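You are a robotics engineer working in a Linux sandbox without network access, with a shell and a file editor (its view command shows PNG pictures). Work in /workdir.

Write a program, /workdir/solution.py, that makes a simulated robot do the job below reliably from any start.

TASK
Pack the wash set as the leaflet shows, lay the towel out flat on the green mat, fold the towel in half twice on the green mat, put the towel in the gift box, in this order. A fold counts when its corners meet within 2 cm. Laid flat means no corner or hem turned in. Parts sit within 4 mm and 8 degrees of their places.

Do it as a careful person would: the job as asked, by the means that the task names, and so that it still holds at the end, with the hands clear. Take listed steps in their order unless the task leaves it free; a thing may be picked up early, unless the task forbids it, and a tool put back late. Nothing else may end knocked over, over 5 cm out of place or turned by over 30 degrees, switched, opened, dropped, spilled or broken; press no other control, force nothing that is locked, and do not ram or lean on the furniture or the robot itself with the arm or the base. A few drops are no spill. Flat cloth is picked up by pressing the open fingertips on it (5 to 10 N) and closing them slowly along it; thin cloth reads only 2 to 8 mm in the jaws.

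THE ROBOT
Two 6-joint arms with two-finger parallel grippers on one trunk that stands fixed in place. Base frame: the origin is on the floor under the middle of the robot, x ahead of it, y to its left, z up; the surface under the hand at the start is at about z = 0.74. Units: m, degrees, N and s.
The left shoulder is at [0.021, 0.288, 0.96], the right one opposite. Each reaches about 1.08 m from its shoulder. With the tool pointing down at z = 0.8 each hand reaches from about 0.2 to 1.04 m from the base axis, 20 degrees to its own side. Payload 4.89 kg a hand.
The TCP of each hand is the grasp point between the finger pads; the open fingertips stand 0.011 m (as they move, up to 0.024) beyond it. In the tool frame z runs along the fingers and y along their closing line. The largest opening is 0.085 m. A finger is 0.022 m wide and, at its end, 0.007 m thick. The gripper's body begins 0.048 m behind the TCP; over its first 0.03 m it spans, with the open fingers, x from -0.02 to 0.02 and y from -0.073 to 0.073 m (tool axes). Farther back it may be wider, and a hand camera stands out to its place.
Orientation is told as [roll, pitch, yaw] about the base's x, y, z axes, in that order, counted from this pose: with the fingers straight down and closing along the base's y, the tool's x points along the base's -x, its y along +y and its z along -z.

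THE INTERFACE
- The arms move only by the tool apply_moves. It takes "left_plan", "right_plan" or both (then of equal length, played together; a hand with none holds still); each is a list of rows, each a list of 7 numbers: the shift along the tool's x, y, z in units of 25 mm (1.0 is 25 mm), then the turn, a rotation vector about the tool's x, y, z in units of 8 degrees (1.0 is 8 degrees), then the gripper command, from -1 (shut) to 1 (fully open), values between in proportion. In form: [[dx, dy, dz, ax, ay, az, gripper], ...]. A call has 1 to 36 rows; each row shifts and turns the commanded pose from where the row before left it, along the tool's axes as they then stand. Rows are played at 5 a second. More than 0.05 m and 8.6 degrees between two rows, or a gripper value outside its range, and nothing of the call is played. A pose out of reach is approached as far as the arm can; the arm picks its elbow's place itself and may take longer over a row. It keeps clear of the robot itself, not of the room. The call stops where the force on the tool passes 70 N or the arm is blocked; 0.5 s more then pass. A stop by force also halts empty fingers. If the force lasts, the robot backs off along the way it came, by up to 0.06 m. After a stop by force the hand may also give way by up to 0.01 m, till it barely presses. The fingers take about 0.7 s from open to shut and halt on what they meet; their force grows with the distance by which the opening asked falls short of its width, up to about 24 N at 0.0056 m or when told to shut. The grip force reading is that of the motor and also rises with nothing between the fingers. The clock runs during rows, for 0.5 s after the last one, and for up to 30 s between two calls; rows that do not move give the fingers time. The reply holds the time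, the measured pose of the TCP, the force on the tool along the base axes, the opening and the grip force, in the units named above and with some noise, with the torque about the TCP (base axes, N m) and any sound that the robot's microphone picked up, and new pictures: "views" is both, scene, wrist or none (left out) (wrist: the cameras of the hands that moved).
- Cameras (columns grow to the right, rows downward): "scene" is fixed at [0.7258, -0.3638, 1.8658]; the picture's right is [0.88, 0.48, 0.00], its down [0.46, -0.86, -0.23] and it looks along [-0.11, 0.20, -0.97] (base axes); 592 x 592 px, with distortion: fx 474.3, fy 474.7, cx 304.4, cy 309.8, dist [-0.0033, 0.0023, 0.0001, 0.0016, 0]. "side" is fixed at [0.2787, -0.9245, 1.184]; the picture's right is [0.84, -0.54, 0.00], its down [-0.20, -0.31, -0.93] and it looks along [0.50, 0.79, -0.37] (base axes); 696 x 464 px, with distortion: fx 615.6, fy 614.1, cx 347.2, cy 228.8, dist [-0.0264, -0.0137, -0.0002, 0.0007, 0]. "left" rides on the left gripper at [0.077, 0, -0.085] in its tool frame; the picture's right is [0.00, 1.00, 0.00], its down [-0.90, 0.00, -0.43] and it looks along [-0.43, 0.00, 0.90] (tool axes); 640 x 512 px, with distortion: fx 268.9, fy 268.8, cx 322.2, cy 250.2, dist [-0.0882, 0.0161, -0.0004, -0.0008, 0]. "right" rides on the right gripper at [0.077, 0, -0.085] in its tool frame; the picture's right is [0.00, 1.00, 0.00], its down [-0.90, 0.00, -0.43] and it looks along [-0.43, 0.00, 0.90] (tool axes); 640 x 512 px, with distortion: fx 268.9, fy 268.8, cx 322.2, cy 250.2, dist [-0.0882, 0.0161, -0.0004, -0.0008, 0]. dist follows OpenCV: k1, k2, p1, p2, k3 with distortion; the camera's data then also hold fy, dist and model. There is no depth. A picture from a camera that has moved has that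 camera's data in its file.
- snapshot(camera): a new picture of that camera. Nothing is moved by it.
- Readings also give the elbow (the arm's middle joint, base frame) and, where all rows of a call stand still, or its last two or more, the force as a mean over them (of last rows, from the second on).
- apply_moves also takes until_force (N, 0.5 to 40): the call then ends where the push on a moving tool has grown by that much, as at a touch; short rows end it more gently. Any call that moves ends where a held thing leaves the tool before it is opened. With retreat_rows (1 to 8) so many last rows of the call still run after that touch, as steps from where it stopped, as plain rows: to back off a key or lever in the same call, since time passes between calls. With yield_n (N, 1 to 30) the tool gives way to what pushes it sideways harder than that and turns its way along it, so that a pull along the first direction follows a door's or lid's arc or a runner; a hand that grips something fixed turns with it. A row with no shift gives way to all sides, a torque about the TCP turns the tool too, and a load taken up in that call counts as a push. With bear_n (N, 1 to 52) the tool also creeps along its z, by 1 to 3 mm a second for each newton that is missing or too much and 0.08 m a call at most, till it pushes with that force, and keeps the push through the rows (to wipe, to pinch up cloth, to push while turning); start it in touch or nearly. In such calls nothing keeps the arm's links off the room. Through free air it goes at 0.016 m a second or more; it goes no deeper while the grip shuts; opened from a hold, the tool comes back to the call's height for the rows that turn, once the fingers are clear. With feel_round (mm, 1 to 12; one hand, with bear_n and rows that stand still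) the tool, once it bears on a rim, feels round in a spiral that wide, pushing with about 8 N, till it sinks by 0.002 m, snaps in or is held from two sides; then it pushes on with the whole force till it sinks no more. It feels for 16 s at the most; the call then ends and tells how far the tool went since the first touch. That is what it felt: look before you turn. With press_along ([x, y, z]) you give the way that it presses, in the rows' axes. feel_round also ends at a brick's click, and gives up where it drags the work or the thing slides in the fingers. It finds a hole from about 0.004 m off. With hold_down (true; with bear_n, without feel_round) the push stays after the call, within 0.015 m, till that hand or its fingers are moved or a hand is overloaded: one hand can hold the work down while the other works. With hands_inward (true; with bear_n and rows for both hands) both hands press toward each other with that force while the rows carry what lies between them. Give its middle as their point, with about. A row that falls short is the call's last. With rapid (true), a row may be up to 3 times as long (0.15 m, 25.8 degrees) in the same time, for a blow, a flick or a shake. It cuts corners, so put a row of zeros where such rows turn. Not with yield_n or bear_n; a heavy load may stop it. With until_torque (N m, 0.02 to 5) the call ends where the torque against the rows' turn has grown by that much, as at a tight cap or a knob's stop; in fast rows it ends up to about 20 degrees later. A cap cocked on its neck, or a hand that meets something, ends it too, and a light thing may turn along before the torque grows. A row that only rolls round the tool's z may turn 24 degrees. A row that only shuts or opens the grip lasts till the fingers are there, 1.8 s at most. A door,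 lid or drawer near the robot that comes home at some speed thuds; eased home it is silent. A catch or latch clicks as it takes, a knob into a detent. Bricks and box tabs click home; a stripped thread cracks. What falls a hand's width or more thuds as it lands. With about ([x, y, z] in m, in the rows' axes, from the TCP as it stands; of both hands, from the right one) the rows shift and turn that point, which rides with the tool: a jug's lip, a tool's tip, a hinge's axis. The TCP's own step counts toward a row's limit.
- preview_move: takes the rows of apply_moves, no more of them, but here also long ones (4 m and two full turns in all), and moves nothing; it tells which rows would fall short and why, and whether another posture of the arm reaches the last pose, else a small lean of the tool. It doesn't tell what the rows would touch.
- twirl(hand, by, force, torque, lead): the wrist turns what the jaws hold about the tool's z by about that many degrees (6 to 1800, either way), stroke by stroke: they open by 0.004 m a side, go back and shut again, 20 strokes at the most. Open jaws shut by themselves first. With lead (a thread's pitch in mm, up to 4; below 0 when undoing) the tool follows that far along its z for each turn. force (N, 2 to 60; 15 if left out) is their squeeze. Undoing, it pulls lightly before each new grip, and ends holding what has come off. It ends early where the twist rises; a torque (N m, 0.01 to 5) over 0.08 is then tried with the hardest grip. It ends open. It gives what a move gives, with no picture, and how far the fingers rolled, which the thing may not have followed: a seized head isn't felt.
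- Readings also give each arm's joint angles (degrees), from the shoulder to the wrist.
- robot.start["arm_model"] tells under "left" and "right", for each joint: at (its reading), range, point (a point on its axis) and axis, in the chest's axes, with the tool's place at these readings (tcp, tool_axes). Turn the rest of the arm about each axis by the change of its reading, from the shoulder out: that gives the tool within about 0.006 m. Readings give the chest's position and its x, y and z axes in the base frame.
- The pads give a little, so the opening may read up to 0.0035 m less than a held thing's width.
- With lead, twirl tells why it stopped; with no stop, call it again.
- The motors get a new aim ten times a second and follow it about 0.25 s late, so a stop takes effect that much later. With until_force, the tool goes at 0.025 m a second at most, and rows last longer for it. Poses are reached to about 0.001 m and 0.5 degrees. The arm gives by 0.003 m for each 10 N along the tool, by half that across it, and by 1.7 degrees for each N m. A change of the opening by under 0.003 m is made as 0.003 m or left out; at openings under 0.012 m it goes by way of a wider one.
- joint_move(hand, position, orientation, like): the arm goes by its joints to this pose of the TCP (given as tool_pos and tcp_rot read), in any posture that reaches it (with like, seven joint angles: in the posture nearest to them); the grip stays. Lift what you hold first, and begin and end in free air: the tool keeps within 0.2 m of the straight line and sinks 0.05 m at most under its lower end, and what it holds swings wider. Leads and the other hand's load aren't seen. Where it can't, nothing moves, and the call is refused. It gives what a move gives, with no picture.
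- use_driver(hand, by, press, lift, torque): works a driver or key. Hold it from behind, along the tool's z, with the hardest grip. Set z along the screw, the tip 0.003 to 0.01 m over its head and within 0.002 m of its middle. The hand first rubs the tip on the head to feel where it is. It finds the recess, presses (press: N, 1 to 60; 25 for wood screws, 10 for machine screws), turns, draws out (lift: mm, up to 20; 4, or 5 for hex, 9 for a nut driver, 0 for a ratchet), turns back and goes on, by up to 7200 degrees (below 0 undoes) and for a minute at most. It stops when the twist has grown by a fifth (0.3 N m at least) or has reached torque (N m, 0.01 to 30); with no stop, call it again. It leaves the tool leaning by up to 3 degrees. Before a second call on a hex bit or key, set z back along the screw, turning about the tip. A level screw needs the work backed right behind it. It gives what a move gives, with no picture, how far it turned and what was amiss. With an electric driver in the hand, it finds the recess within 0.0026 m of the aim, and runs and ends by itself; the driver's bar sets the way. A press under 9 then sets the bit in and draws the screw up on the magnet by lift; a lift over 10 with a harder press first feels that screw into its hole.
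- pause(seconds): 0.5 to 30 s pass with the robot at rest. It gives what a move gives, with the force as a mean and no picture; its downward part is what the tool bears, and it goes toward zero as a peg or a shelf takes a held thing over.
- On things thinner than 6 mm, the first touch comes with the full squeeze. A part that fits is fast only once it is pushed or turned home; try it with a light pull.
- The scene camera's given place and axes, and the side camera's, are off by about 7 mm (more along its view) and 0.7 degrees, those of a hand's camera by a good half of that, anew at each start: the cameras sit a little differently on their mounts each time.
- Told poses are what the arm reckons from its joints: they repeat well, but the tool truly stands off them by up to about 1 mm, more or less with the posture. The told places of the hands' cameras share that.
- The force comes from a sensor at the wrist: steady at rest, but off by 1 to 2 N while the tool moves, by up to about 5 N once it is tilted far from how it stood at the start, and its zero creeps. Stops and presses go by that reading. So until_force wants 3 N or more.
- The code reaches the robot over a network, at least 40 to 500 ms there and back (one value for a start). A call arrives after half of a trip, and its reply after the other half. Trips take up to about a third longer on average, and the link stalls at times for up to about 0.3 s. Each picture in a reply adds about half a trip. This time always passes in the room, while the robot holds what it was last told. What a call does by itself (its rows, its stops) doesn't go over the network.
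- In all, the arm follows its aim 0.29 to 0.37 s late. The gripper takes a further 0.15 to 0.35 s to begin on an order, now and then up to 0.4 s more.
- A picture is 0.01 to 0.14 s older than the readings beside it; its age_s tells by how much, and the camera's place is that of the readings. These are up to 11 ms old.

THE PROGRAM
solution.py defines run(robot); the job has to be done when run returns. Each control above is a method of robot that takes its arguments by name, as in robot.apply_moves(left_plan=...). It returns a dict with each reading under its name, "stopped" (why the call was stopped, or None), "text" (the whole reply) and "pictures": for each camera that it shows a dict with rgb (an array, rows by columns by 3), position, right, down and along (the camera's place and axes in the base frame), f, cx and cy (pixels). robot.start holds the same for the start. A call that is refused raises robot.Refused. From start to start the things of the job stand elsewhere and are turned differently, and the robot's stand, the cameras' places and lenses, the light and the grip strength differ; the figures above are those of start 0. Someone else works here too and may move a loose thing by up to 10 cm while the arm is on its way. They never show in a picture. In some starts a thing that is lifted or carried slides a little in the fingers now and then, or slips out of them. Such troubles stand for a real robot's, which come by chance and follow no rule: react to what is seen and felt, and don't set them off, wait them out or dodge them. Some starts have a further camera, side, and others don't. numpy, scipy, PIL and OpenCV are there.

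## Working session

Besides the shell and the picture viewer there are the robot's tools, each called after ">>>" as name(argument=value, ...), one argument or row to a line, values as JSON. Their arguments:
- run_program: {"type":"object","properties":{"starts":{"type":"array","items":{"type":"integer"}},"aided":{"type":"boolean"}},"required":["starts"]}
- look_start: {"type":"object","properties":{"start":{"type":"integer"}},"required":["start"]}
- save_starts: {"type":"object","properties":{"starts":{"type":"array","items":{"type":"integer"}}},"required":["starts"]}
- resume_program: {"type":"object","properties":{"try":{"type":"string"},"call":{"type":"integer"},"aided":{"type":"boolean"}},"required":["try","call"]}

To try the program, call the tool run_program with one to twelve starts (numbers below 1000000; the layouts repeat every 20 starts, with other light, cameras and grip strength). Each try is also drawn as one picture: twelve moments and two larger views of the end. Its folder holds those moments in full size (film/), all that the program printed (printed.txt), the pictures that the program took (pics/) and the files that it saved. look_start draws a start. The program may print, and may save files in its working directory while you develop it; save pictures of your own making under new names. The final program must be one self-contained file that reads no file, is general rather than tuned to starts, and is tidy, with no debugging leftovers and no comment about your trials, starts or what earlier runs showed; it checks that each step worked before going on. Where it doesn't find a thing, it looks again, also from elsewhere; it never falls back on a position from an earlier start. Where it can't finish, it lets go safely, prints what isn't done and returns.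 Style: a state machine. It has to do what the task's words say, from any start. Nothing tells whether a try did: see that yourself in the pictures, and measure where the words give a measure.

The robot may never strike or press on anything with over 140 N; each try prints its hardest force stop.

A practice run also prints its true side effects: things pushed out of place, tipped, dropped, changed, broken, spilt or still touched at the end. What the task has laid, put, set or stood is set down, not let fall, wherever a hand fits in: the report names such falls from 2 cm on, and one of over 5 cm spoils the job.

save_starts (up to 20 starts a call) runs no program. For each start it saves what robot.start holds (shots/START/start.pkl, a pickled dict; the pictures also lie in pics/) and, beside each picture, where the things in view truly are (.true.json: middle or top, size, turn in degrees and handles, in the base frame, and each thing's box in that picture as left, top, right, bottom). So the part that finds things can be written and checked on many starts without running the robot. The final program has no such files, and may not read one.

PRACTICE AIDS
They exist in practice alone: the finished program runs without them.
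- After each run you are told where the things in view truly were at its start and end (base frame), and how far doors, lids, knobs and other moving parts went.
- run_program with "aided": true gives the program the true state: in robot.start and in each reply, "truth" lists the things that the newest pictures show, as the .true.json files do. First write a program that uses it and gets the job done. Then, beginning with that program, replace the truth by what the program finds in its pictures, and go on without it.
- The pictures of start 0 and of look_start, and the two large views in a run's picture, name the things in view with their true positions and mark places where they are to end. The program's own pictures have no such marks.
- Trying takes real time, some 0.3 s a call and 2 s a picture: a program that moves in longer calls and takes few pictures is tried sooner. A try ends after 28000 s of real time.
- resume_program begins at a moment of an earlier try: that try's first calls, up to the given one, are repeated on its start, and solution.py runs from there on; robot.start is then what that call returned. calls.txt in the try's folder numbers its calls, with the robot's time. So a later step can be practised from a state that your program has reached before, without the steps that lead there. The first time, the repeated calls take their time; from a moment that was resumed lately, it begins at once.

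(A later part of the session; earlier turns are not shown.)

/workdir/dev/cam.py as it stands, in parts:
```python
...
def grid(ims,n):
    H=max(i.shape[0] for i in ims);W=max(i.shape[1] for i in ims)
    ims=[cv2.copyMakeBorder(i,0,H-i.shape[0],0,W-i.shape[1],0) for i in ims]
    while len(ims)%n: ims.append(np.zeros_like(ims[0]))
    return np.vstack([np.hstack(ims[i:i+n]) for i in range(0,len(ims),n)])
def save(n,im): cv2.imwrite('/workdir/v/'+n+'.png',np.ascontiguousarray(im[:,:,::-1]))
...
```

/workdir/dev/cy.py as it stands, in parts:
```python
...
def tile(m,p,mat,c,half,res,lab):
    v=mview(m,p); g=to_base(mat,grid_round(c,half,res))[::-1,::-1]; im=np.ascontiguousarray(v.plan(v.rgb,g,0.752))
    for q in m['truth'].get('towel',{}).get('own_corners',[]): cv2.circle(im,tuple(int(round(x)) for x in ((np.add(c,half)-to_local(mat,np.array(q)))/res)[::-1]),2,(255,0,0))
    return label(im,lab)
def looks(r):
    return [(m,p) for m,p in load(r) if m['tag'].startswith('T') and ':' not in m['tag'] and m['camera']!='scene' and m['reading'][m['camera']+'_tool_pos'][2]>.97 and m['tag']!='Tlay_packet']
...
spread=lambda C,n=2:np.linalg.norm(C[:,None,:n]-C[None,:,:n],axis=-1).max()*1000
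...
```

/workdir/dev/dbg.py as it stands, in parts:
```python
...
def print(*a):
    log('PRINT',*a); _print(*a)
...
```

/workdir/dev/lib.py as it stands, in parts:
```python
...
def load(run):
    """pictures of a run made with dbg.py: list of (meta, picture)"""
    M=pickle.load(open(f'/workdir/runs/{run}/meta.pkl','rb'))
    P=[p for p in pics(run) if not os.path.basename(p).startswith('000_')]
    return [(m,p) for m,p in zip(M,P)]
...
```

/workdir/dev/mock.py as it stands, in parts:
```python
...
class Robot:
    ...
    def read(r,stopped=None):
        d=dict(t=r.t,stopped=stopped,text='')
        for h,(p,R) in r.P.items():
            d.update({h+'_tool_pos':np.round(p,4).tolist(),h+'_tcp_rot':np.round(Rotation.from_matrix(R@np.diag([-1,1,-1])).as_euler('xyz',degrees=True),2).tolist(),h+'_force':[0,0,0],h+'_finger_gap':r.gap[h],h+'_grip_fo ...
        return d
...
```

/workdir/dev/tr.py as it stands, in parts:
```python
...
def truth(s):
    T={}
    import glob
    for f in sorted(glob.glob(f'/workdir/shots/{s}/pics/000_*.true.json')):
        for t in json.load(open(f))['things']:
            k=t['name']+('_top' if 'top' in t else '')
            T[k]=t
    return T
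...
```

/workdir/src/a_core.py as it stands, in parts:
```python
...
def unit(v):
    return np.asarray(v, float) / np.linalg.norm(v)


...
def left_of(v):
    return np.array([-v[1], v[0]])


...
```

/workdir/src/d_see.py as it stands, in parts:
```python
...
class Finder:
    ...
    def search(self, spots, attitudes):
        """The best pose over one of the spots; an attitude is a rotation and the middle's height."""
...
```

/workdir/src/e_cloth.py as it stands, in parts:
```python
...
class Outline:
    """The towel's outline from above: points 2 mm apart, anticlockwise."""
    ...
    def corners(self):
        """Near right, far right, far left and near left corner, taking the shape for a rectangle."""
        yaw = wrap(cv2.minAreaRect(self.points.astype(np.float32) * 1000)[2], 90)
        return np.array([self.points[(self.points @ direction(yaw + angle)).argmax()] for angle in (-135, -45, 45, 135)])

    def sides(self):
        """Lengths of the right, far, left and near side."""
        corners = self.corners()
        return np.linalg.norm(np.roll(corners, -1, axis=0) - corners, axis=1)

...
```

```bash
cd /workdir; python3 dev/mk.py a-g; cat dev/mk.py; cat dev/cy.py; cut -c1-200 runs/025_start72/log.txt | tail -50
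```

```text
import sys,glob
fs=sorted(glob.glob('/workdir/src/[%s]_*.py'%sys.argv[1]))+['/workdir/dev/'+f for f in sys.argv[2:]]
open('/workdir/solution.py','w').write(''.join(open(f).read() for f in fs))
"""per-cycle towel summary: cy.py RUN [P keys]; montage of last looks -> v/a.png ; seq mode: cy.py RUN seq S"""
from lib import *
mm=lambda a:' '.join('%d,%d'%tuple(x) for x in np.round(np.array(a).reshape(-1,2)*1000))
def tile(m,p,mat,c,half,res,lab):
    v=mview(m,p); g=to_base(mat,grid_round(c,half,res))[::-1,::-1]; im=np.ascontiguousarray(v.plan(v.rgb,g,0.752))
    for q in m['truth'].get('towel',{}).get('own_corners',[]): cv2.circle(im,tuple(int(round(x)) for x in ((np.add(c,half)-to_local(mat,np.array(q)))/res)[::-1]),2,(255,0,0))
    return label(im,lab)
def looks(r):
    return [(m,p) for m,p in load(r) if m['tag'].startswith('T') and ':' not in m['tag'] and m['camera']!='scene' and m['reading'][m['camera']+'_tool_pos'][2]>.97 and m['tag']!='Tlay_packet']
def cycles(r):
    L=looks(r); out=[]; log=open(f'/workdir/runs/{r}/log.txt').read().split('\n'); par=None; PP=[]
    for l in log:
        if l.startswith('PARAM'): par=eval(l[6:])
        if l.startswith('  look '): PP.append(par)
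    idx={p:i for i,(m,p) in enumerate(load(r))}
    for i,(m,p) in enumerate(L):
        if 'towel' not in m['truth']: continue
        t=m['tag'][1:]
        if t=='fold_first':
            C=np.array(L[i-1][0]['truth']['towel']['own_corners']); k=np.argsort(C[:,1]); order=[*sorted(k[:2],key=lambda i:-C[i,0]),*sorted(k[2:],key=lambda i:C[i,0])]
            out.append(dict(P=PP[idx[p]],s=int(r.split('start')[1]),flat=C[order],flat_l=L[i-1]))
        if out and t in('fold_first','fold_second','check_overhang','check_packet') and not(t=='check_packet' and t in out[-1]):
            out[-1][t]=np.array(m['truth']['towel']['own_corners'])[order]; out[-1][t+'_l']=(m,p)
    return out
spread=lambda C,n=2:np.linalg.norm(C[:,None,:n]-C[None,:,:n],axis=-1).max()*1000
if __name__=='__main__':
  rows=[]
  if sys.argv[2:3]==['seq']:
    s=int(sys.argv[3]); mat=np.array([*truth(s%20)['green mat_top']['top'][:2],0])
    for i,(m,p) in enumerate(looks(f'{sys.argv[1]}_start{s}')[3:]): rows.append(tile(m,p,mat,(0,0.02),(.25,.36),.003,f'{i} {m["tag"][1:]}'))
    save('a',grid(rows[int((sys.argv[4:] or [0])[0]):][:56],8)); sys.exit()
  for r in sorted(runs_of(sys.argv[1]),key=lambda r:int(r.split('start')[1])):
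    s=int(r.split('start')[1]); mat=np.array([*truth(s%20)['green mat_top']['top'][:2],0])
    for c in cycles(r):
        C=c['fold_first'][:,:2]; line=f'{s:2d} R {mm(C[1]-C[0])} L {mm(C[2]-C[3])}'
        if 'fold_second' in c: C=c['fold_second'][:,:2]; line+=f' |F2 {mm(C[1:]-C[0])} ={spread(C):.0f}'; rows.append(tile(*c['fold_second_l'],mat,(-.06,-.07),(.12,.12),.0015,f'{s} F2'))
        if 'check_packet' in c:
            C=c['check_packet']; line+=f' |box {mm(to_local(np.array([0,0,-90]),C[1:]-C[0]))} ={spread(C):.0f}/{spread(C,3):.0f} at {mm(c["check_packet_l"][0]["truth"]["towel"]["centre"][:2]-mat[:2]-(.055,-.323))}'
            rows.append(tile(*c['check_packet_l'],mat,(.055,-.323),(.12,.12),.0015,f'{s} {spread(C):.0f}'))
        print(line,' '.join(f'{k}={c["P"][k]}' for k in sys.argv[2:]))
  save('a',grid(rows,12))
  [slide] t=697.1/1711 l p=[0.5101, -0.0193, 0.8363] r=[0.0, -0.2, 0.2] F=[0.2, 0.0, 1.5] gap=0.074 gf=0.1 
STATE check_overhang None
  [look_at_towel] t=698.9/1713 l p=[0.5606, 0.0239, 1.0514] r=[0.0, 0.0, -0.3] F=[0.8, 1.3, 0.7] gap=0.0852 gf=0.1 r p=[0.4297, -0.3055, 1.0005] r=[0.0, -0.2, 45.0] F=[-0.1, -0.5, 0.3] gap=0.0852 gf=0
   towel [[0.477, -0.118, 0.77], [0.465, -0.122, 0.744], [0.461, -0.108, 0.75], [0.458, -0.115, 0.756]] 0.27
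  look 86 left Tcheck_overhang
    outline 0.219 [0.1471, 0.15, 0.1017, 0.1445] [[0.4601, -0.1142], [0.6034, -0.0809], [0.5523, 0.0602], [0.4552, 0.0301]]
STATE slide_out None
  [slide] t=701.1/1716 l p=[0.5191, -0.0329, 0.8344] r=[0.0, -0.1, 17.8] F=[-0.4, 1.7, 1.9] gap=0.0751 gf=0.1 
  [slide] t=702.7/1718 l p=[0.5192, -0.0324, 0.7818] r=[0.1, -0.1, 17.8] F=[-0.6, 0.9, 1.7] gap=0.0751 gf=0.1 
  [slide] t=705.4/1725 l p=[0.5096, -0.0197, 0.7765] r=[0.0, -0.1, 0.4] F=[0.8, 0.2, 1.9] gap=0.0751 gf=0.0 
  [slide] t=706.9/1728 l p=[0.5097, -0.0196, 0.8367] r=[0.0, -0.1, 0.4] F=[-0.1, 0.5, 1.7] gap=0.0751 gf=0.1 
STATE check_overhang None
  [look_at_towel] t=708.7/1730 l p=[0.5616, 0.0241, 1.0506] r=[0.2, 0.3, 0.0] F=[0.4, 0.2, 1.2] gap=0.0833 gf=0.2 r p=[0.4297, -0.3055, 1.0005] r=[0.0, -0.2, 45.0] F=[-0.4, -0.7, 0.4] gap=0.0852 gf=0.
   towel [[0.473, -0.115, 0.769], [0.461, -0.119, 0.743], [0.458, -0.105, 0.75], [0.455, -0.111, 0.756]] 0.27
  look 87 left Tcheck_overhang
    outline 0.217 [0.1462, 0.1506, 0.1014, 0.146] [[0.4573, -0.1114], [0.6003, -0.0813], [0.5533, 0.0618], [0.4555, 0.0346]]
STATE slide_out None
  [slide] t=711.5/1733 l p=[0.5186, -0.0304, 0.8349] r=[0.0, -0.1, 16.2] F=[-0.6, 0.6, 1.5] gap=0.074 gf=0.0 
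  [slide] t=713.0/1735 l p=[0.5189, -0.0304, 0.7826] r=[0.1, 0.0, 16.2] F=[0.0, 0.4, 1.6] gap=0.074 gf=0.0 
  [slide] t=715.8/1739 l p=[0.5107, -0.0203, 0.7772] r=[0.0, -0.1, -0.1] F=[0.4, -0.6, 2.3] gap=0.074 gf=0.0 
  [slide] t=717.1/1741 l p=[0.5108, -0.0201, 0.8368] r=[-0.1, -0.1, 0.0] F=[0.0, 0.9, 1.4] gap=0.074 gf=0.1 
STATE check_overhang None
  [look_at_towel] t=718.8/1743 l p=[0.5607, 0.0242, 1.0507] r=[0.1, 0.1, 0.0] F=[-0.9, 0.8, 1.8] gap=0.0848 gf=0.0 r p=[0.4298, -0.3055, 1.0005] r=[0.0, -0.2, 45.0] F=[-0.5, -0.8, 0.7] gap=0.0852 gf=0
   towel [[0.472, -0.114, 0.769], [0.46, -0.118, 0.743], [0.457, -0.104, 0.75], [0.454, -0.11, 0.756]] 0.26
  look 88 left Tcheck_overhang
    outline 0.216 [0.1472, 0.1501, 0.1005, 0.1449] [[0.4556, -0.1102], [0.6001, -0.0816], [0.5526, 0.0608], [0.4555, 0.0347]]
STATE slide_out None
  [slide] t=721.0/1746 l p=[0.5178, -0.0304, 0.8349] r=[0.1, 0.1, 16.3] F=[0.1, 0.8, 1.5] gap=0.0748 gf=0.0 
  [slide] t=722.5/1747 l p=[0.5189, -0.0302, 0.7831] r=[0.1, 0.1, 16.3] F=[0.2, 0.9, 2.4] gap=0.0748 gf=0.0 
  [slide] t=725.1/1751 l p=[0.5115, -0.0195, 0.7783] r=[0.0, 0.1, 0.1] F=[0.1, 1.2, 2.0] gap=0.0748 gf=0.1 
  [slide] t=726.6/1753 l p=[0.5116, -0.0193, 0.8382] r=[-0.1, 0.0, 0.1] F=[0.8, 0.9, 0.6] gap=0.0748 gf=0.0 
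STATE check_overhang None
  [look_at_towel] t=728.3/1754 l p=[0.5602, 0.0247, 1.0514] r=[-0.1, 0.0, -0.3] F=[-0.7, 0.5, 0.9] gap=0.0848 gf=0.1 r p=[0.4298, -0.3055, 1.0005] r=[0.0, -0.2, 45.0] F=[-0.6, -0.6, 0.4] gap=0.0852 gf
   towel [[0.472, -0.114, 0.769], [0.46, -0.118, 0.743], [0.457, -0.104, 0.75], [0.454, -0.11, 0.756]] 0.26
  look 89 left Tcheck_overhang
    outline 0.216 [0.1468, 0.1507, 0.1005, 0.1452] [[0.4556, -0.1092], [0.5997, -0.0813], [0.553, 0.0619], [0.4559, 0.036]]
STATE slide_out None
  [slide] t=731.1/1758 l p=[0.5187, -0.0298, 0.8346] r=[0.0, 0.0, 15.7] F=[0.4, 1.5, 1.6] gap=0.074 gf=0.1 
  [slide] t=732.7/1759 l p=[0.5187, -0.0296, 0.7824] r=[0.1, 0.1, 15.7] F=[-0.5, 0.5, 1.6] gap=0.074 gf=0.1 
  [slide] t=735.2/1763 l p=[0.5109, -0.0201, 0.777] r=[-0.1, 0.0, 0.0] F=[0.3, 0.6, 1.8] gap=0.074 gf=0.1 
  [slide] t=736.5/1765 l p=[0.5111, -0.02, 0.8373] r=[-0.1, -0.1, 0.0] F=[-0.5, 0.6, 0.7] gap=0.074 gf=0.0 
STATE check_overhang None
  [look_at_towel] t=738.3/1767 l p=[0.5597, 0.0243, 1.0512] r=[0.1, 0.2, 0.0] F=[-0.3, 0.7, 1.0] gap=0.0852 gf=0.0 r p=[0.4297, -0.3055, 1.0005] r=[0.0, -0.2, 45.0] F=[-0.4, -0.6, 0.4] gap=0.0852 gf=0
   towel [[0.468, -0.111, 0.769], [0.457, -0.115, 0.743], [0.454, -0.101, 0.75], [0.451, -0.107, 0.756]] 0.27
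  look 90 left Tcheck_overhang
    outline 0.215 [0.1459, 0.1481, 0.1044, 0.1452] [[0.4556, -0.1082], [0.599, -0.081], [0.5568, 0.0609], [0.4552, 0.0369]]
STATE slide_out None
PRINT Stopped: could not slide the towel to the edge of the table. Not done: put the towel in the gift box.
  [withdraw] t=742.2/1771 l p=[0.4192, 0.5497, 1.0803] r=[0.0, 0.1, 0.0] F=[0.4, 0.6, 1.7] gap=0.0852 gf=0.0 r p=[0.4198, -0.5496, 1.0803] r=[-0.2, -0.1, 0.0] F=[0.0, -0.2, 0.6] gap=0.0852 gf=0.1 
PRINT drag*9 spread*8 fold_first*3 draw_near*3 fold_second*3 slide_out*11 unfold*3 check_overhang*8
```

```bash
cd /workdir; grep -n "STATE\|outline\|towel" runs/025_start72/log.txt | cut -c1-220 | tail -48 | head -24; cd dev; cat > t63.py <<'E'
from cy import *
r='025_start72'; s=72; mat=np.array([*truth(s%20)['green mat_top']['top'][:2],0])
L=looks(r)
rows=[tile(m,p,mat,(-.1,-0.03),(.18,.2),.0012,f'{i} {m["tag"][1:]}') for i,(m,p) in list(enumerate(L))[-12:]]
save('a',grid(rows,4))
E
python3 t63.py
```

```text
517:   towel [[0.665, -0.036, 0.774], [0.665, -0.106, 0.746], [0.651, -0.104, 0.756], [0.657, -0.04, 0.782]] 0.27
520:STATE judge_towel None
521:  [look_at_towel] t=653.1/1628 l p=[0.6102, 0.0238, 1.0517] r=[0.0, 0.3, -0.2] F=[0.0, 0.6, 1.9] gap=0.0852 gf=0.0 r p=[0.4302, -0.3058, 1.0001] r=[-0.1, 0.3, 44.9] F=[-0.1, -0.3, 0.0] gap=0.0852 gf=0.0 
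522:   towel [[0.667, -0.092, 0.77], [0.665, -0.106, 0.746], [0.652, -0.104, 0.751], [0.657, -0.109, 0.758]] 0.27
524:    outline 0.248 [0.1386, 0.148, 0.1506, 0.143] [[0.5174, -0.0945], [0.6553, -0.1079], [0.6792, 0.0382], [0.5288, 0.0481]]
526:STATE slide_out None
528:   towel [[0.667, -0.092, 0.77], [0.665, -0.106, 0.746], [0.652, -0.104, 0.751], [0.657, -0.109, 0.758]] 0.27
534:STATE check_overhang None
535:  [look_at_towel] t=668.6/1659 l p=[0.5607, 0.0247, 1.0508] r=[0.1, 0.2, 0.1] F=[0.1, 0.2, 1.8] gap=0.0833 gf=0.0 r p=[0.43, -0.3057, 1.0004] r=[-0.1, 0.3, 44.9] F=[-0.8, -0.2, 0.1] gap=0.0852 gf=0.0 
536:   towel [[0.487, -0.125, 0.771], [0.475, -0.131, 0.745], [0.47, -0.117, 0.751], [0.468, -0.124, 0.757]] 0.27
538:    outline 0.222 [0.1467, 0.1516, 0.0973, 0.1445] [[0.4681, -0.1229], [0.608, -0.0787], [0.5447, 0.059], [0.4552, 0.021]]
539:STATE slide_out None
544:STATE check_overhang None
545:  [look_at_towel] t=678.5/1677 l p=[0.5591, 0.0241, 1.0513] r=[0.2, -0.1, -0.3] F=[-0.7, 0.5, 1.4] gap=0.0852 gf=0.1 r p=[0.4299, -0.3057, 1.0004] r=[-0.1, 0.3, 45.4] F=[-0.1, -0.6, -0.2] gap=0.0852 gf=0.0 
546:   towel [[0.479, -0.119, 0.77], [0.467, -0.124, 0.745], [0.463, -0.11, 0.75], [0.46, -0.117, 0.756]] 0.26
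548:    outline 0.219 [0.1464, 0.1504, 0.0991, 0.1456] [[0.461, -0.1162], [0.6031, -0.0808], [0.5496, 0.0598], [0.4553, 0.0293]]
549:STATE slide_out None
554:STATE check_overhang None
555:  [look_at_towel] t=688.5/1695 l p=[0.5593, 0.0239, 1.0516] r=[-0.1, -0.2, -0.2] F=[-0.7, 0.0, 1.6] gap=0.0852 gf=0.1 r p=[0.4299, -0.3057, 1.0004] r=[-0.1, 0.3, 45.3] F=[-0.1, -0.6, 0.2] gap=0.0852 gf=0.0 
556:   towel [[0.478, -0.118, 0.77], [0.466, -0.122, 0.744], [0.462, -0.109, 0.75], [0.459, -0.115, 0.756]] 0.26
558:    outline 0.22 [0.1467, 0.1498, 0.1008, 0.1448] [[0.4608, -0.1152], [0.6036, -0.0813], [0.5517, 0.0592], [0.4554, 0.0295]]
559:STATE slide_out None
564:STATE check_overhang None
565:  [look_at_towel] t=698.9/1713 l p=[0.5606, 0.0239, 1.0514] r=[0.0, 0.0, -0.3] F=[0.8, 1.3, 0.7] gap=0.0852 gf=0.1 r p=[0.4297, -0.3055, 1.0005] r=[0.0, -0.2, 45.0] F=[-0.1, -0.5, 0.3] gap=0.0852 gf=0.0 
```

View /workdir/v/a.png

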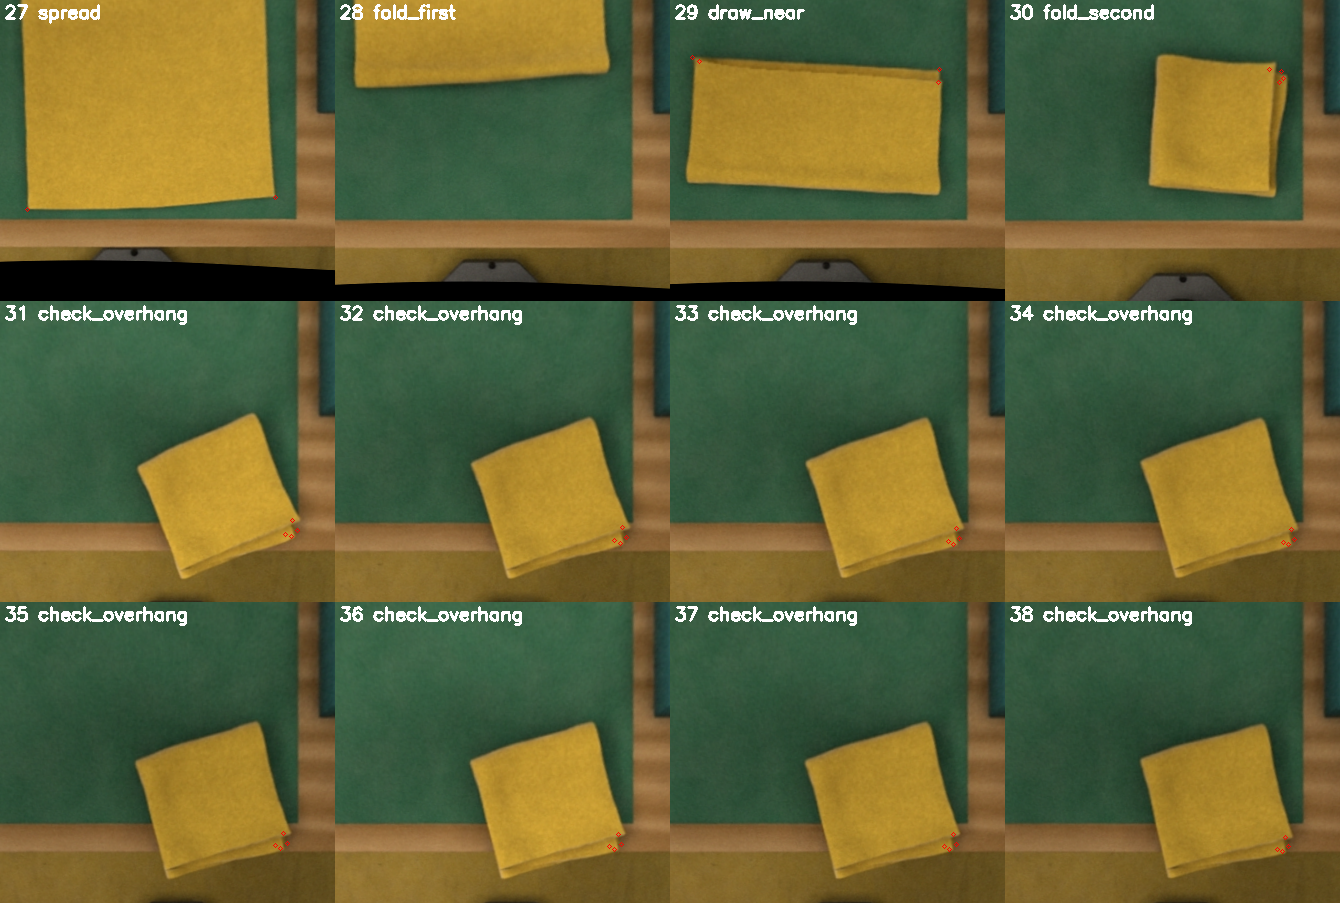

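```bash
cd /workdir/dev; cat > t64.py <<'E'
import re,glob,numpy as np,math
for r in sorted(glob.glob('/workdir/runs/02[45]_start*')+glob.glob('/workdir/runs/018_start*')):
    L=open(r+'/log.txt').read().split('\n'); out=[]
    for i,l in enumerate(L):
        if l.startswith('STATE slide_out'):
            S=[x for x in L[i:i+9] if x.startswith('  [slide]')]
            if len(S)<4: continue
            g=lambda s,k:eval(re.search(k+r'=(\[.*?\])',s).group(1))
            o=[x for x in L[i:i+16] if x.startswith('    outline')][-1]
            C=np.array(eval(o[o.index('[['):])); d=C[2]-C[1]
            out.append(f"F0={g(S[0],'F')[2]} F1={g(S[1],'F')[2]} F2={g(S[2],'F')[2]} z={g(S[1],'p')[2]}>{g(S[2],'p')[2]} yaw0={g(S[0],'r')[2]} res={math.degrees(math.atan2(d[1],d[0]))-90:.0f}")
    print(r[14:],' | '.join(out[:2]))
E
python3 t64.py
```

```text
018_start0 F0=0.4 F1=0.4 F2=4.9 z=0.7834>0.7709 yaw0=94.9 res=1
018_start1 F0=1.1 F1=0.0 F2=4.3 z=0.7823>0.7706 yaw0=89.6 res=1 | F0=0.0 F1=-0.2 F2=5.2 z=0.7826>0.7706 yaw0=92.0 res=0
018_start10 F0=0.2 F1=0.2 F2=4.4 z=0.7828>0.7702 yaw0=90.9 res=0 | F0=-0.3 F1=-0.7 F2=4.3 z=0.7833>0.7699 yaw0=96.4 res=0
018_start12 F0=1.3 F1=1.0 F2=3.7 z=0.783>0.7714 yaw0=92.6 res=14 | F0=0.9 F1=1.2 F2=1.6 z=0.7822>0.7759 yaw0=13.1 res=10
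018_start14 F0=1.6 F1=0.3 F2=4.7 z=0.7829>0.7708 yaw0=95.1 res=1 | F0=1.3 F1=0.3 F2=4.6 z=0.7839>0.7713 yaw0=94.7 res=-1
018_start16 F0=0.4 F1=0.4 F2=4.4 z=0.7825>0.7709 yaw0=91.3 res=3 | F0=0.0 F1=0.4 F2=4.4 z=0.7819>0.7703 yaw0=93.1 res=1
018_start17 F0=1.1 F1=0.3 F2=5.3 z=0.7832>0.771 yaw0=93.5 res=2 | F0=0.2 F1=0.2 F2=4.4 z=0.7827>0.7703 yaw0=91.5 res=-1
018_start2 F0=0.8 F1=0.0 F2=4.7 z=0.7833>0.771 yaw0=93.8 res=-0 | F0=0.1 F1=0.3 F2=5.0 z=0.7826>0.7705 yaw0=92.1 res=-0
018_start5 F0=0.4 F1=0.4 F2=5.1 z=0.7831>0.7707 yaw0=94.8 res=-0 | F0=1.2 F1=0.2 F2=4.4 z=0.783>0.7716 yaw0=94.0 res=1
018_start7 F0=0.2 F1=0.6 F2=4.4 z=0.7833>0.7696 yaw0=94.4 res=1 | F0=-0.2 F1=0.3 F2=5.5 z=0.7838>0.7698 yaw0=93.0 res=0
018_start8 F0=0.1 F1=0.8 F2=4.5 z=0.784>0.7697 yaw0=90.4 res=5 | F0=0.7 F1=0.9 F2=4.1 z=0.7835>0.7707 yaw0=92.6 res=8
018_start9 F0=0.4 F1=0.5 F2=4.8 z=0.7829>0.7705 yaw0=97.3 res=3 | F0=0.9 F1=0.4 F2=5.1 z=0.7829>0.7704 yaw0=94.9 res=-0
024_start60 F0=-0.5 F1=0.0 F2=5.2 z=0.7832>0.7705 yaw0=94.2 res=-1
024_start61 F0=0.3 F1=0.3 F2=4.7 z=0.7829>0.7706 yaw0=91.7 res=1
024_start62 F0=1.1 F1=0.6 F2=4.4 z=0.7831>0.7701 yaw0=91.6 res=-2
024_start63 F0=0.8 F1=1.0 F2=4.1 z=0.7827>0.7711 yaw0=91.3 res=5
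024_start64 F0=0.1 F1=0.2 F2=5.3 z=0.7831>0.77 yaw0=94.7 res=3
024_start65 F0=-0.7 F1=0.3 F2=5.6 z=0.7825>0.7698 yaw0=94.9 res=2
024_start66 F0=0.2 F1=0.0 F2=4.0 z=0.783>0.7703 yaw0=94.9 res=2
024_start67 F0=0.1 F1=-0.7 F2=4.7 z=0.7825>0.7706 yaw0=93.2 res=-2
024_start68 F0=0.2 F1=0.4 F2=4.4 z=0.7827>0.7707 yaw0=91.6 res=1
024_start69 F0=0.2 F1=0.0 F2=5.1 z=0.7828>0.7709 yaw0=93.3 res=0
024_start70 F0=-1.1 F1=-1.7 F2=4.5 z=0.7831>0.7696 yaw0=93.6 res=1
024_start71 F0=0.4 F1=0.0 F2=4.1 z=0.7822>0.7709 yaw0=94.7 res=0
025_start72 F0=1.8 F1=1.5 F2=3.4 z=0.7827>0.7731 yaw0=87.8 res=25 | F0=1.7 F1=2.0 F2=1.6 z=0.7827>0.7764 yaw0=22.9 res=21
025_start73 F0=0.1 F1=1.1 F2=4.5 z=0.7826>0.7717 yaw0=92.1 res=-2
025_start74 F0=0.0 F1=0.5 F2=4.2 z=0.7834>0.7706 yaw0=92.7 res=-1
025_start75 F0=-0.2 F1=0.0 F2=5.5 z=0.7829>0.7697 yaw0=95.1 res=0
025_start76 F0=0.5 F1=0.6 F2=4.7 z=0.7828>0.7703 yaw0=94.4 res=3
025_start77 F0=-0.2 F1=0.0 F2=5.3 z=0.7833>0.7696 yaw0=90.1 res=-0
025_start78 F0=0.8 F1=-0.1 F2=4.1 z=0.784>0.7701 yaw0=93.2 res=1
025_start79 F0=-0.3 F1=-0.6 F2=4.0 z=0.7828>0.7705 yaw0=94.1 res=2
025_start80 F0=0.2 F1=0.8 F2=5.3 z=0.7834>0.7705 yaw0=91.3 res=0
025_start81 F0=-1.2 F1=-0.9 F2=4.8 z=0.783>0.7696 yaw0=90.5 res=1
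025_start83 F0=0.9 F1=0.8 F2=4.5 z=0.7827>0.7707 yaw0=95.2 res=2
025_start86 F0=0.0 F1=0.8 F2=4.8 z=0.7831>0.7701 yaw0=96.0 res=-0
```

```bash
cd /workdir/dev; cat ds.py; cat t57.py; ls -la /tmp/*.pkl /tmp/*.npy
```

```text
"""dataset of fold cycles: ds.py RUN... -> /tmp/ds.pkl"""
from cy import *
def outl(m,p,mat,z,s):
    o=find_towel(mview(m,p),mat,z,tbox(s)); return o
def collect(runs):
    D=[]
    for k in runs:
        for r in runs_of(k):
            s=int(r.split('start')[1]); mat=np.array([*truth(s%20)['green mat_top']['top'][:2],0])
            L=[(m,p) for m,p in load(r) if m['tag'].startswith('T') and m['camera']!='scene' and 'towel' in m['truth']]
            hi=lambda m:':' not in m['tag'] and m['reading'][m['camera']+'_tool_pos'][2]>.97 and m['tag']!='Tlay_packet'
            c=None; last=None; pre=[]
            for m,p in L:
                t=m['tag'][1:]
                if ':' in t: pre.append((m,p)); continue
                if not hi(m): continue
                if t=='fold_first':
                    C=np.array(last[0]['truth']['towel']['own_corners']); k_=np.argsort(C[:,1]); order=[*sorted(k_[:2],key=lambda i:-C[i,0]),*sorted(k_[2:],key=lambda i:C[i,0])]
                    c=dict(run=r,s=s,mat=mat,order=order,L={'flat':last}); D.append(c)
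                if c and t in('fold_first','draw_near','fold_second','check_overhang','check_packet') and not(t=='check_packet' and t in c['L']):
                    c['L'][t]=(m,p)
                    if t=='fold_second': c['L']['half']=last
                    if t.startswith('fold'): c['pre_'+t]=[x for x in pre if x[0]['tag'].startswith('T'+t)]
                pre=[]; last=(m,p)
    for c in D:
        c['C']={t:np.array(m['truth']['towel']['own_corners'])[c['order']] for t,(m,p) in c['L'].items()}
        n=dict(flat=0,fold_first=1,draw_near=1,half=1,fold_second=2,check_overhang=2,check_packet=2)
        c['O']={t:outl(m,p,c['mat'],MAT_TOP+LAYER*(2**max(n[t]-(t.startswith('fold') and 0),0)-.5),c['s']) for t,(m,p) in c['L'].items()}
        c['O']={t:(o.points if o else None) for t,o in c['O'].items()}
    return D
if __name__=='__main__':
    D=collect(sys.argv[1:]); pickle.dump(D,open('/tmp/ds.pkl','wb')); print(len(D),sum(bool(c.get('pre_fold_first')) for c in D))
from t54 import *
attach(D,'fold_second'); X=[]
for c in D:
    s=c.get('seg_fold_second')
    if not s or c['O']['half'] is None: continue
    ks=[k for k,_ in s]; i=max(j for j,k in enumerate(ks) if k.startswith('stroke') or k=='_so2'); gi=[j for j,k in enumerate(ks) if k in('gather','pinch')]
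    H=c['C']['half']; C=c['C']['fold_second']; O=Outline(c['O']['half']); nr,fr,fl,nl=O.corners()
    out=unit((H[0]+H[1]-H[2]-H[3])[:2]); fw=left_of(out); co=lambda p:np.stack([np.asarray(p)[...,:2]@fw,-np.asarray(p)[...,:2]@out],-1)*1000
    g=s[gi[-1]][1]['left']; e=s[i-1][1]['left']; h,k=co(H),co(C); gt,et=co(g['tip']),co(e['tip'])
    dl=h[2]-h[3]; sh=(k[2]-k[3])-dl*[1,-1]
    hl=(h[2]+h[3])/2; kl=(k[2]+k[3])/2; kr=(k[0]+k[1])/2; hr=(h[0]+h[1])/2
    sd=O.sides()*1000
    X.append([int(c['run'][:3]),c['s'],*dl,g['gap']*1e3,e['gap']*1e3,*sh,*(hl-gt),*(kl-et),*(kr-hr),*(kl-kr),sd[0],sd[2],*(co(fl)-hl),*(co(fr)-hr),C[3,2]*1e3-742])
X=np.array(X); np.save('/tmp/X2.npy',X)
print('run s dLx dLy gap gap_end shx shy | ins x,y | lead x,y | mv x,y | off x,y | sideR sideL | errL | errR | z3')
for x in X[np.argsort(X[:,7])]: print(' '.join('%5.1f'%v if j in(4,5) else '%4.0f'%v for j,v in enumerate(x)))
print(X.mean(0).round(1)); print(X.std(0).round(1))
-rw-r--r-- 1 agent agent   17120 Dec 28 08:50 /tmp/X1.npy
-rw-r--r-- 1 agent agent   11168 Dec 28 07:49 /tmp/X2.npy
-rw-r--r-- 1 agent agent     282 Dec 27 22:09 /tmp/cal_008_start20.pkl
-rw-r--r-- 1 agent agent     282 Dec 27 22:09 /tmp/cal_008_start22.pkl
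-rw-r--r-- 1 agent agent     282 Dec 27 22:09 /tmp/cal_008_start26.pkl
-rw-r--r-- 1 agent agent     282 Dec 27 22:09 /tmp/cal_008_start27.pkl
-rw-r--r-- 1 agent agent     282 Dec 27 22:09 /tmp/cal_008_start30.pkl
-rw-r--r-- 1 agent agent     282 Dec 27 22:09 /tmp/cal_008_start31.pkl
-rw-r--r-- 1 agent agent     282 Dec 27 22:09 /tmp/cal_008_start33.pkl
-rw-r--r-- 1 agent agent     282 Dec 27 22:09 /tmp/cal_008_start38.pkl
-rw-r--r-- 1 agent agent  116212 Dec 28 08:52 /tmp/corner.pkl
-rw-r--r-- 1 agent agent 4837426 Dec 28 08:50 /tmp/ds.pkl
-rw-r--r-- 1 agent agent     176 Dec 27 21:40 /tmp/fix0.npy
-rw-r--r-- 1 agent agent   40667 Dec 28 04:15 /tmp/held.pkl
```

```bash
cd /workdir/dev; cat > t65.py <<'E'
from cy import *
D=pickle.load(open('/tmp/ds.pkl','rb')); print(len(D), sorted(set(c['run'][:3] for c in D)))
X=[]
for c in D:
    if 'half' not in c['O'] or c['O']['half'] is None or 'fold_second' not in c['C']: continue
    O=Outline(c['O']['half']); H=c['C']['half'][:,:2]*1000; sd=O.sides()*1000
    out=unit(H[0]+H[1]-H[2]-H[3]); fw=left_of(out); co=lambda p:np.stack([p@fw,-p@out],-1)
    K=co(c['C']['fold_second'][:,:2]*1000); h=co(H); Q=co(O.corners()*1000)
    box=spread(c['C']['check_packet']) if 'check_packet' in c['C'] else np.nan
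    X.append([int(c['run'][:3]),c['s'],*(h[1]-h[0]),*(h[2]-h[3]),sd[0],sd[2],*(K[1:]-K[0]).ravel(),spread(c['C']['fold_second']),box])
X=np.array(X); np.save('/tmp/X3.npy',X)
print('run s | dRx dRy dLx dLy | sideR sideL | C1 C2 C3 | spread box')
for x in X[np.argsort(X[:,14])]: print(' '.join('%4.0f'%v for v in x))
G=X[X[:,0]!=25]
print(G.mean(0).round(1)); print(G.std(0).round(1))
E
python3 t65.py
```

```text
74 ['017', '018', '024', '025']
run s | dRx dRy dLx dLy | sideR sideL | C1 C2 C3 | spread box
  17    6   -3    0   -4   -8  144  146   -3    1   -3    0   -1    6    6   12
  24   67   -4   -1   -2   -7  144  145   -4    0   -1   -5    1    3    8   14
  24   61   -6   -2   -1   -9  142  145   -6   -2   -5   -7   -4   -1    9   12
  24   65    4   -3    3   -6  145  145    4   -3    3   -3    0    5    9   13
  24   60   -8   -3    0  -10  141  144   -8   -4    0   -4    0    1    9   14
  24   66   -3   -3    4   -9  143  147   -2   -2   -4   -7   -7    2    9   12
  18   10   -7   -1   -3   -7  140  145   -7   -1   -7   -6   -1    2   10   16
  25   83   -5   -6    7  -10  137  147   -5   -6   -5   -3  -10    3   10  nan
  24   71   -0   -3    8   -7  141  148   -0   -4   -2   -6   -9    2   11   12
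  18    0   -1   -1    6   -6  145  146   -0   -1   -1   -4   -7    5   11   13
  18    5   -0   -4    5  -10  142  143    1   -4   -0   -7   -6    2   11   12
  25   81   -8   -1   -5  -13  137  143   -7   -4   -6   -7   -1    3   11  nan
  25   73   -5   -4    5  -11  142  144   -5   -4   -6   -7  -11    2   11  nan
  18    5   -3   -6    8  -11  142  145   -3   -6   -0   -7  -10   -1   12   11
  25   76   -6   -4   -2   -6  140  143   -5   -3   -5   -5    1    5   12  nan
  17    3   -6   -5    5   -8  140  148   -5   -6   -5  -10  -11    0   12   13
  18   16    1   -2    7   -8  142  148    1   -2   -4  -11   -7    0   12   13
  18    9   -2   -3    3   -8  142  146   -1   -3   -0  -12   -2   -6   12   14
  18   16    4   -1   -0   -6  145  146    4   -0    4   -3    4    9   12   20
  24   69   -3   -3    8   -9  143  146   -2   -3   -6  -11  -10   -1   13   14
  18   14   -5   -6    9  -11  136  147   -5   -6   -5   -1  -12    4   13   12
  25   72   -6   -6   -2   -9  140  144   -6   -6   -2   -4   -2    6   13  nan
  25   78   -3   -3   -3   -7  144  146   -2   -3   -2   -5    3    7   13  nan
  24   64   -2    0   -0   -3  143  145   -1    0   -0  -12    1    1   13   17
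  18   10   -9   -3   -9   -4  141  142   -8   -3  -13   -2   -6    9   13   18
  25   78   -6   -3   -1   -4  140  143   -7   -4   -3   -4   -1    8   13   18
  25   76  -13   -4    9  -12  144  147  -13   -4   -3   -3   -9    4   14  nan
  18    1   -1   -3    4   -5  139  143   -1   -2    3    0    4   11   14   18
  18   14    7    2   -1   -2  143  143    7    2   10   -9   13    5   14   19
  18    2    4   -3    9   -8  147  145    5   -3    3   -8   -5    4   14   14
  25   86   -3   -4   -3   -5  143  145   -2   -5    1   -5    3    9   15  nan
  25   86   -1   -3   -2   -6  144  147   -0   -4    2   -3    5   10   15  nan
  25   79   -4   -6   -3   -7  145  143   -2   -5   -4  -11    1    3   15  nan
  18    8   -1    1   -1   -5  143  145   -1    1   -3   -5    2    9   15   17
  25   83   -8   -5    2   -9  134  144   -8   -5   -3   -0   -2    9   15   18
  18    1   -1    0   -1   -7  143  141    0    0   -3   -3    3   11   15   17
  25   79  -11   -6   -1   -7  134  142  -10   -7   -4   -5   -6    8   16   17
  25   74  -11   -4   -9   -6  143  143  -11   -3   -7   -1    1    7   16   16
  24   68   -6   -2   -4   -5  144  144   -6   -2  -10  -11   -3    3   16   16
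  25   77  -12   -5    1   -5  135  144  -11   -6   -5   -3   -6    9   16  nan
  25   80    0   -4    0   -7  145  142    0   -2    1   -3    2   13   16   21
  25   80   -6   -4   -4   -5  138  141   -5   -4   -5    0    0   12   17  nan
  18   17    2   -2   -1   -6  147  143    3   -2   -4  -16    2   -0   17   19
  18    7   -5    1   -5   -8  140  143   -4    1   -1    9    4   17   18   18
  18    2    8    1    2   -7  143  140    9    1    1   -4    4   14   18   17
  18   17   -1   -9   12  -13  144  148    1   -8   -3  -13  -17   -7   18   15
  25   78   -6   -5  -12   -8  138  145   -6   -6  -14   -4   -1    9   18  nan
  18   12    9    1    1   -4  148  145   10    1    4   -6    8   12   18   16
  25   86   -9   -9   -4   -6  135  143   -8   -9   -6   -4   -4    9   18   20
  25   79  -14   -9   -6  -11  144  143  -15   -5  -10   -8    1    7   19  nan
  25   73  -13   -1   -8   -6  144  143  -12   -0   -9    2    4   11   19   25
  24   63   -1   -1    8   -8  143  146    0    0  -10  -17  -13    0   20   16
  25   72  -15    1   -4   -8  144  147  -13    1   -8   -4    1   14   20  nan
  18    7   -5   -2   -9   -5  139  143   -4   -3  -13  -15   -3    0   20   17
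  18    8    8    4    1   -2  149  147    9    4    1  -15    4    5   21   19
  24   62    2    2   -8   -4  142  143    2    1   -7   -9    6    8   21   22
  25   76  -15   -6    2   -9  143  145  -16   -6    1   -5    3    4   21   29
  18    9   -0   -3    8  -10  145  145    1   -3   -0  -23  -10  -10   23   30
  25   80  -19   -3   -2   -6  146  140  -17   -3    1    0    3   12   25  nan
  25   75   -1   -1  -16   -8  140  147   -2    0  -19    3    4   13   25  nan
  24   70   -4   -6   17  -11  142  150   -3   -7   -5  -11  -24   -8   25   20
  25   75  -16   -6    1   -9  147  140  -15   -6    8    5    6    7   25   27
  25   73  -17   -2   -5   -5  147  139  -16   -3   -4   -1    4   13   26  nan
  25   81  -14   -7   -4   -9  146  144  -14   -7    2   -2    7    8   26  nan
  25   81  -17   -5  -16   -8  144  147  -17   -5  -19   -4    3   10   26   26
  17    6    5    3    7   -3  147  145    7    4    1  -22   -3   -7   26   25
  25   75  -20   -7  -11   -8  150  145  -22   -7   -5    1    3    4   27  nan
  25   74  -21   -4   -5   -7  149  141  -22   -3   -2    7    3   11   28  nan
  25   77   -8   -3  -18   -8  138  149   -8   -3  -28   -7   -2    5   29   28
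  25   74  -19   -8   -3   -8  150  141  -19   -7    1    5    7   13   33  nan
  25   72  -21   -1  -13   -5  150  143  -21   -1   -4    8    6   18   33  nan
  25   77  -23   -3  -11   -9  153  143  -24   -3   -5    9    6   17   36  nan
  25   83   -7   -5  -57   -5  138  142   -6   -2  -61    7   -2   12   61  nan
[ 19.9  26.8  -0.9  -1.8   2.2  -7.1 142.9 145.   -0.3  -1.7  -2.4  -8.
  -3.1   3.1  14.6  16.2]
[ 2.9 27.2  4.6  2.7  5.7  2.7  2.6  2.   4.7  2.8  4.8  6.2  7.3  6.
  4.8  3.9]
```

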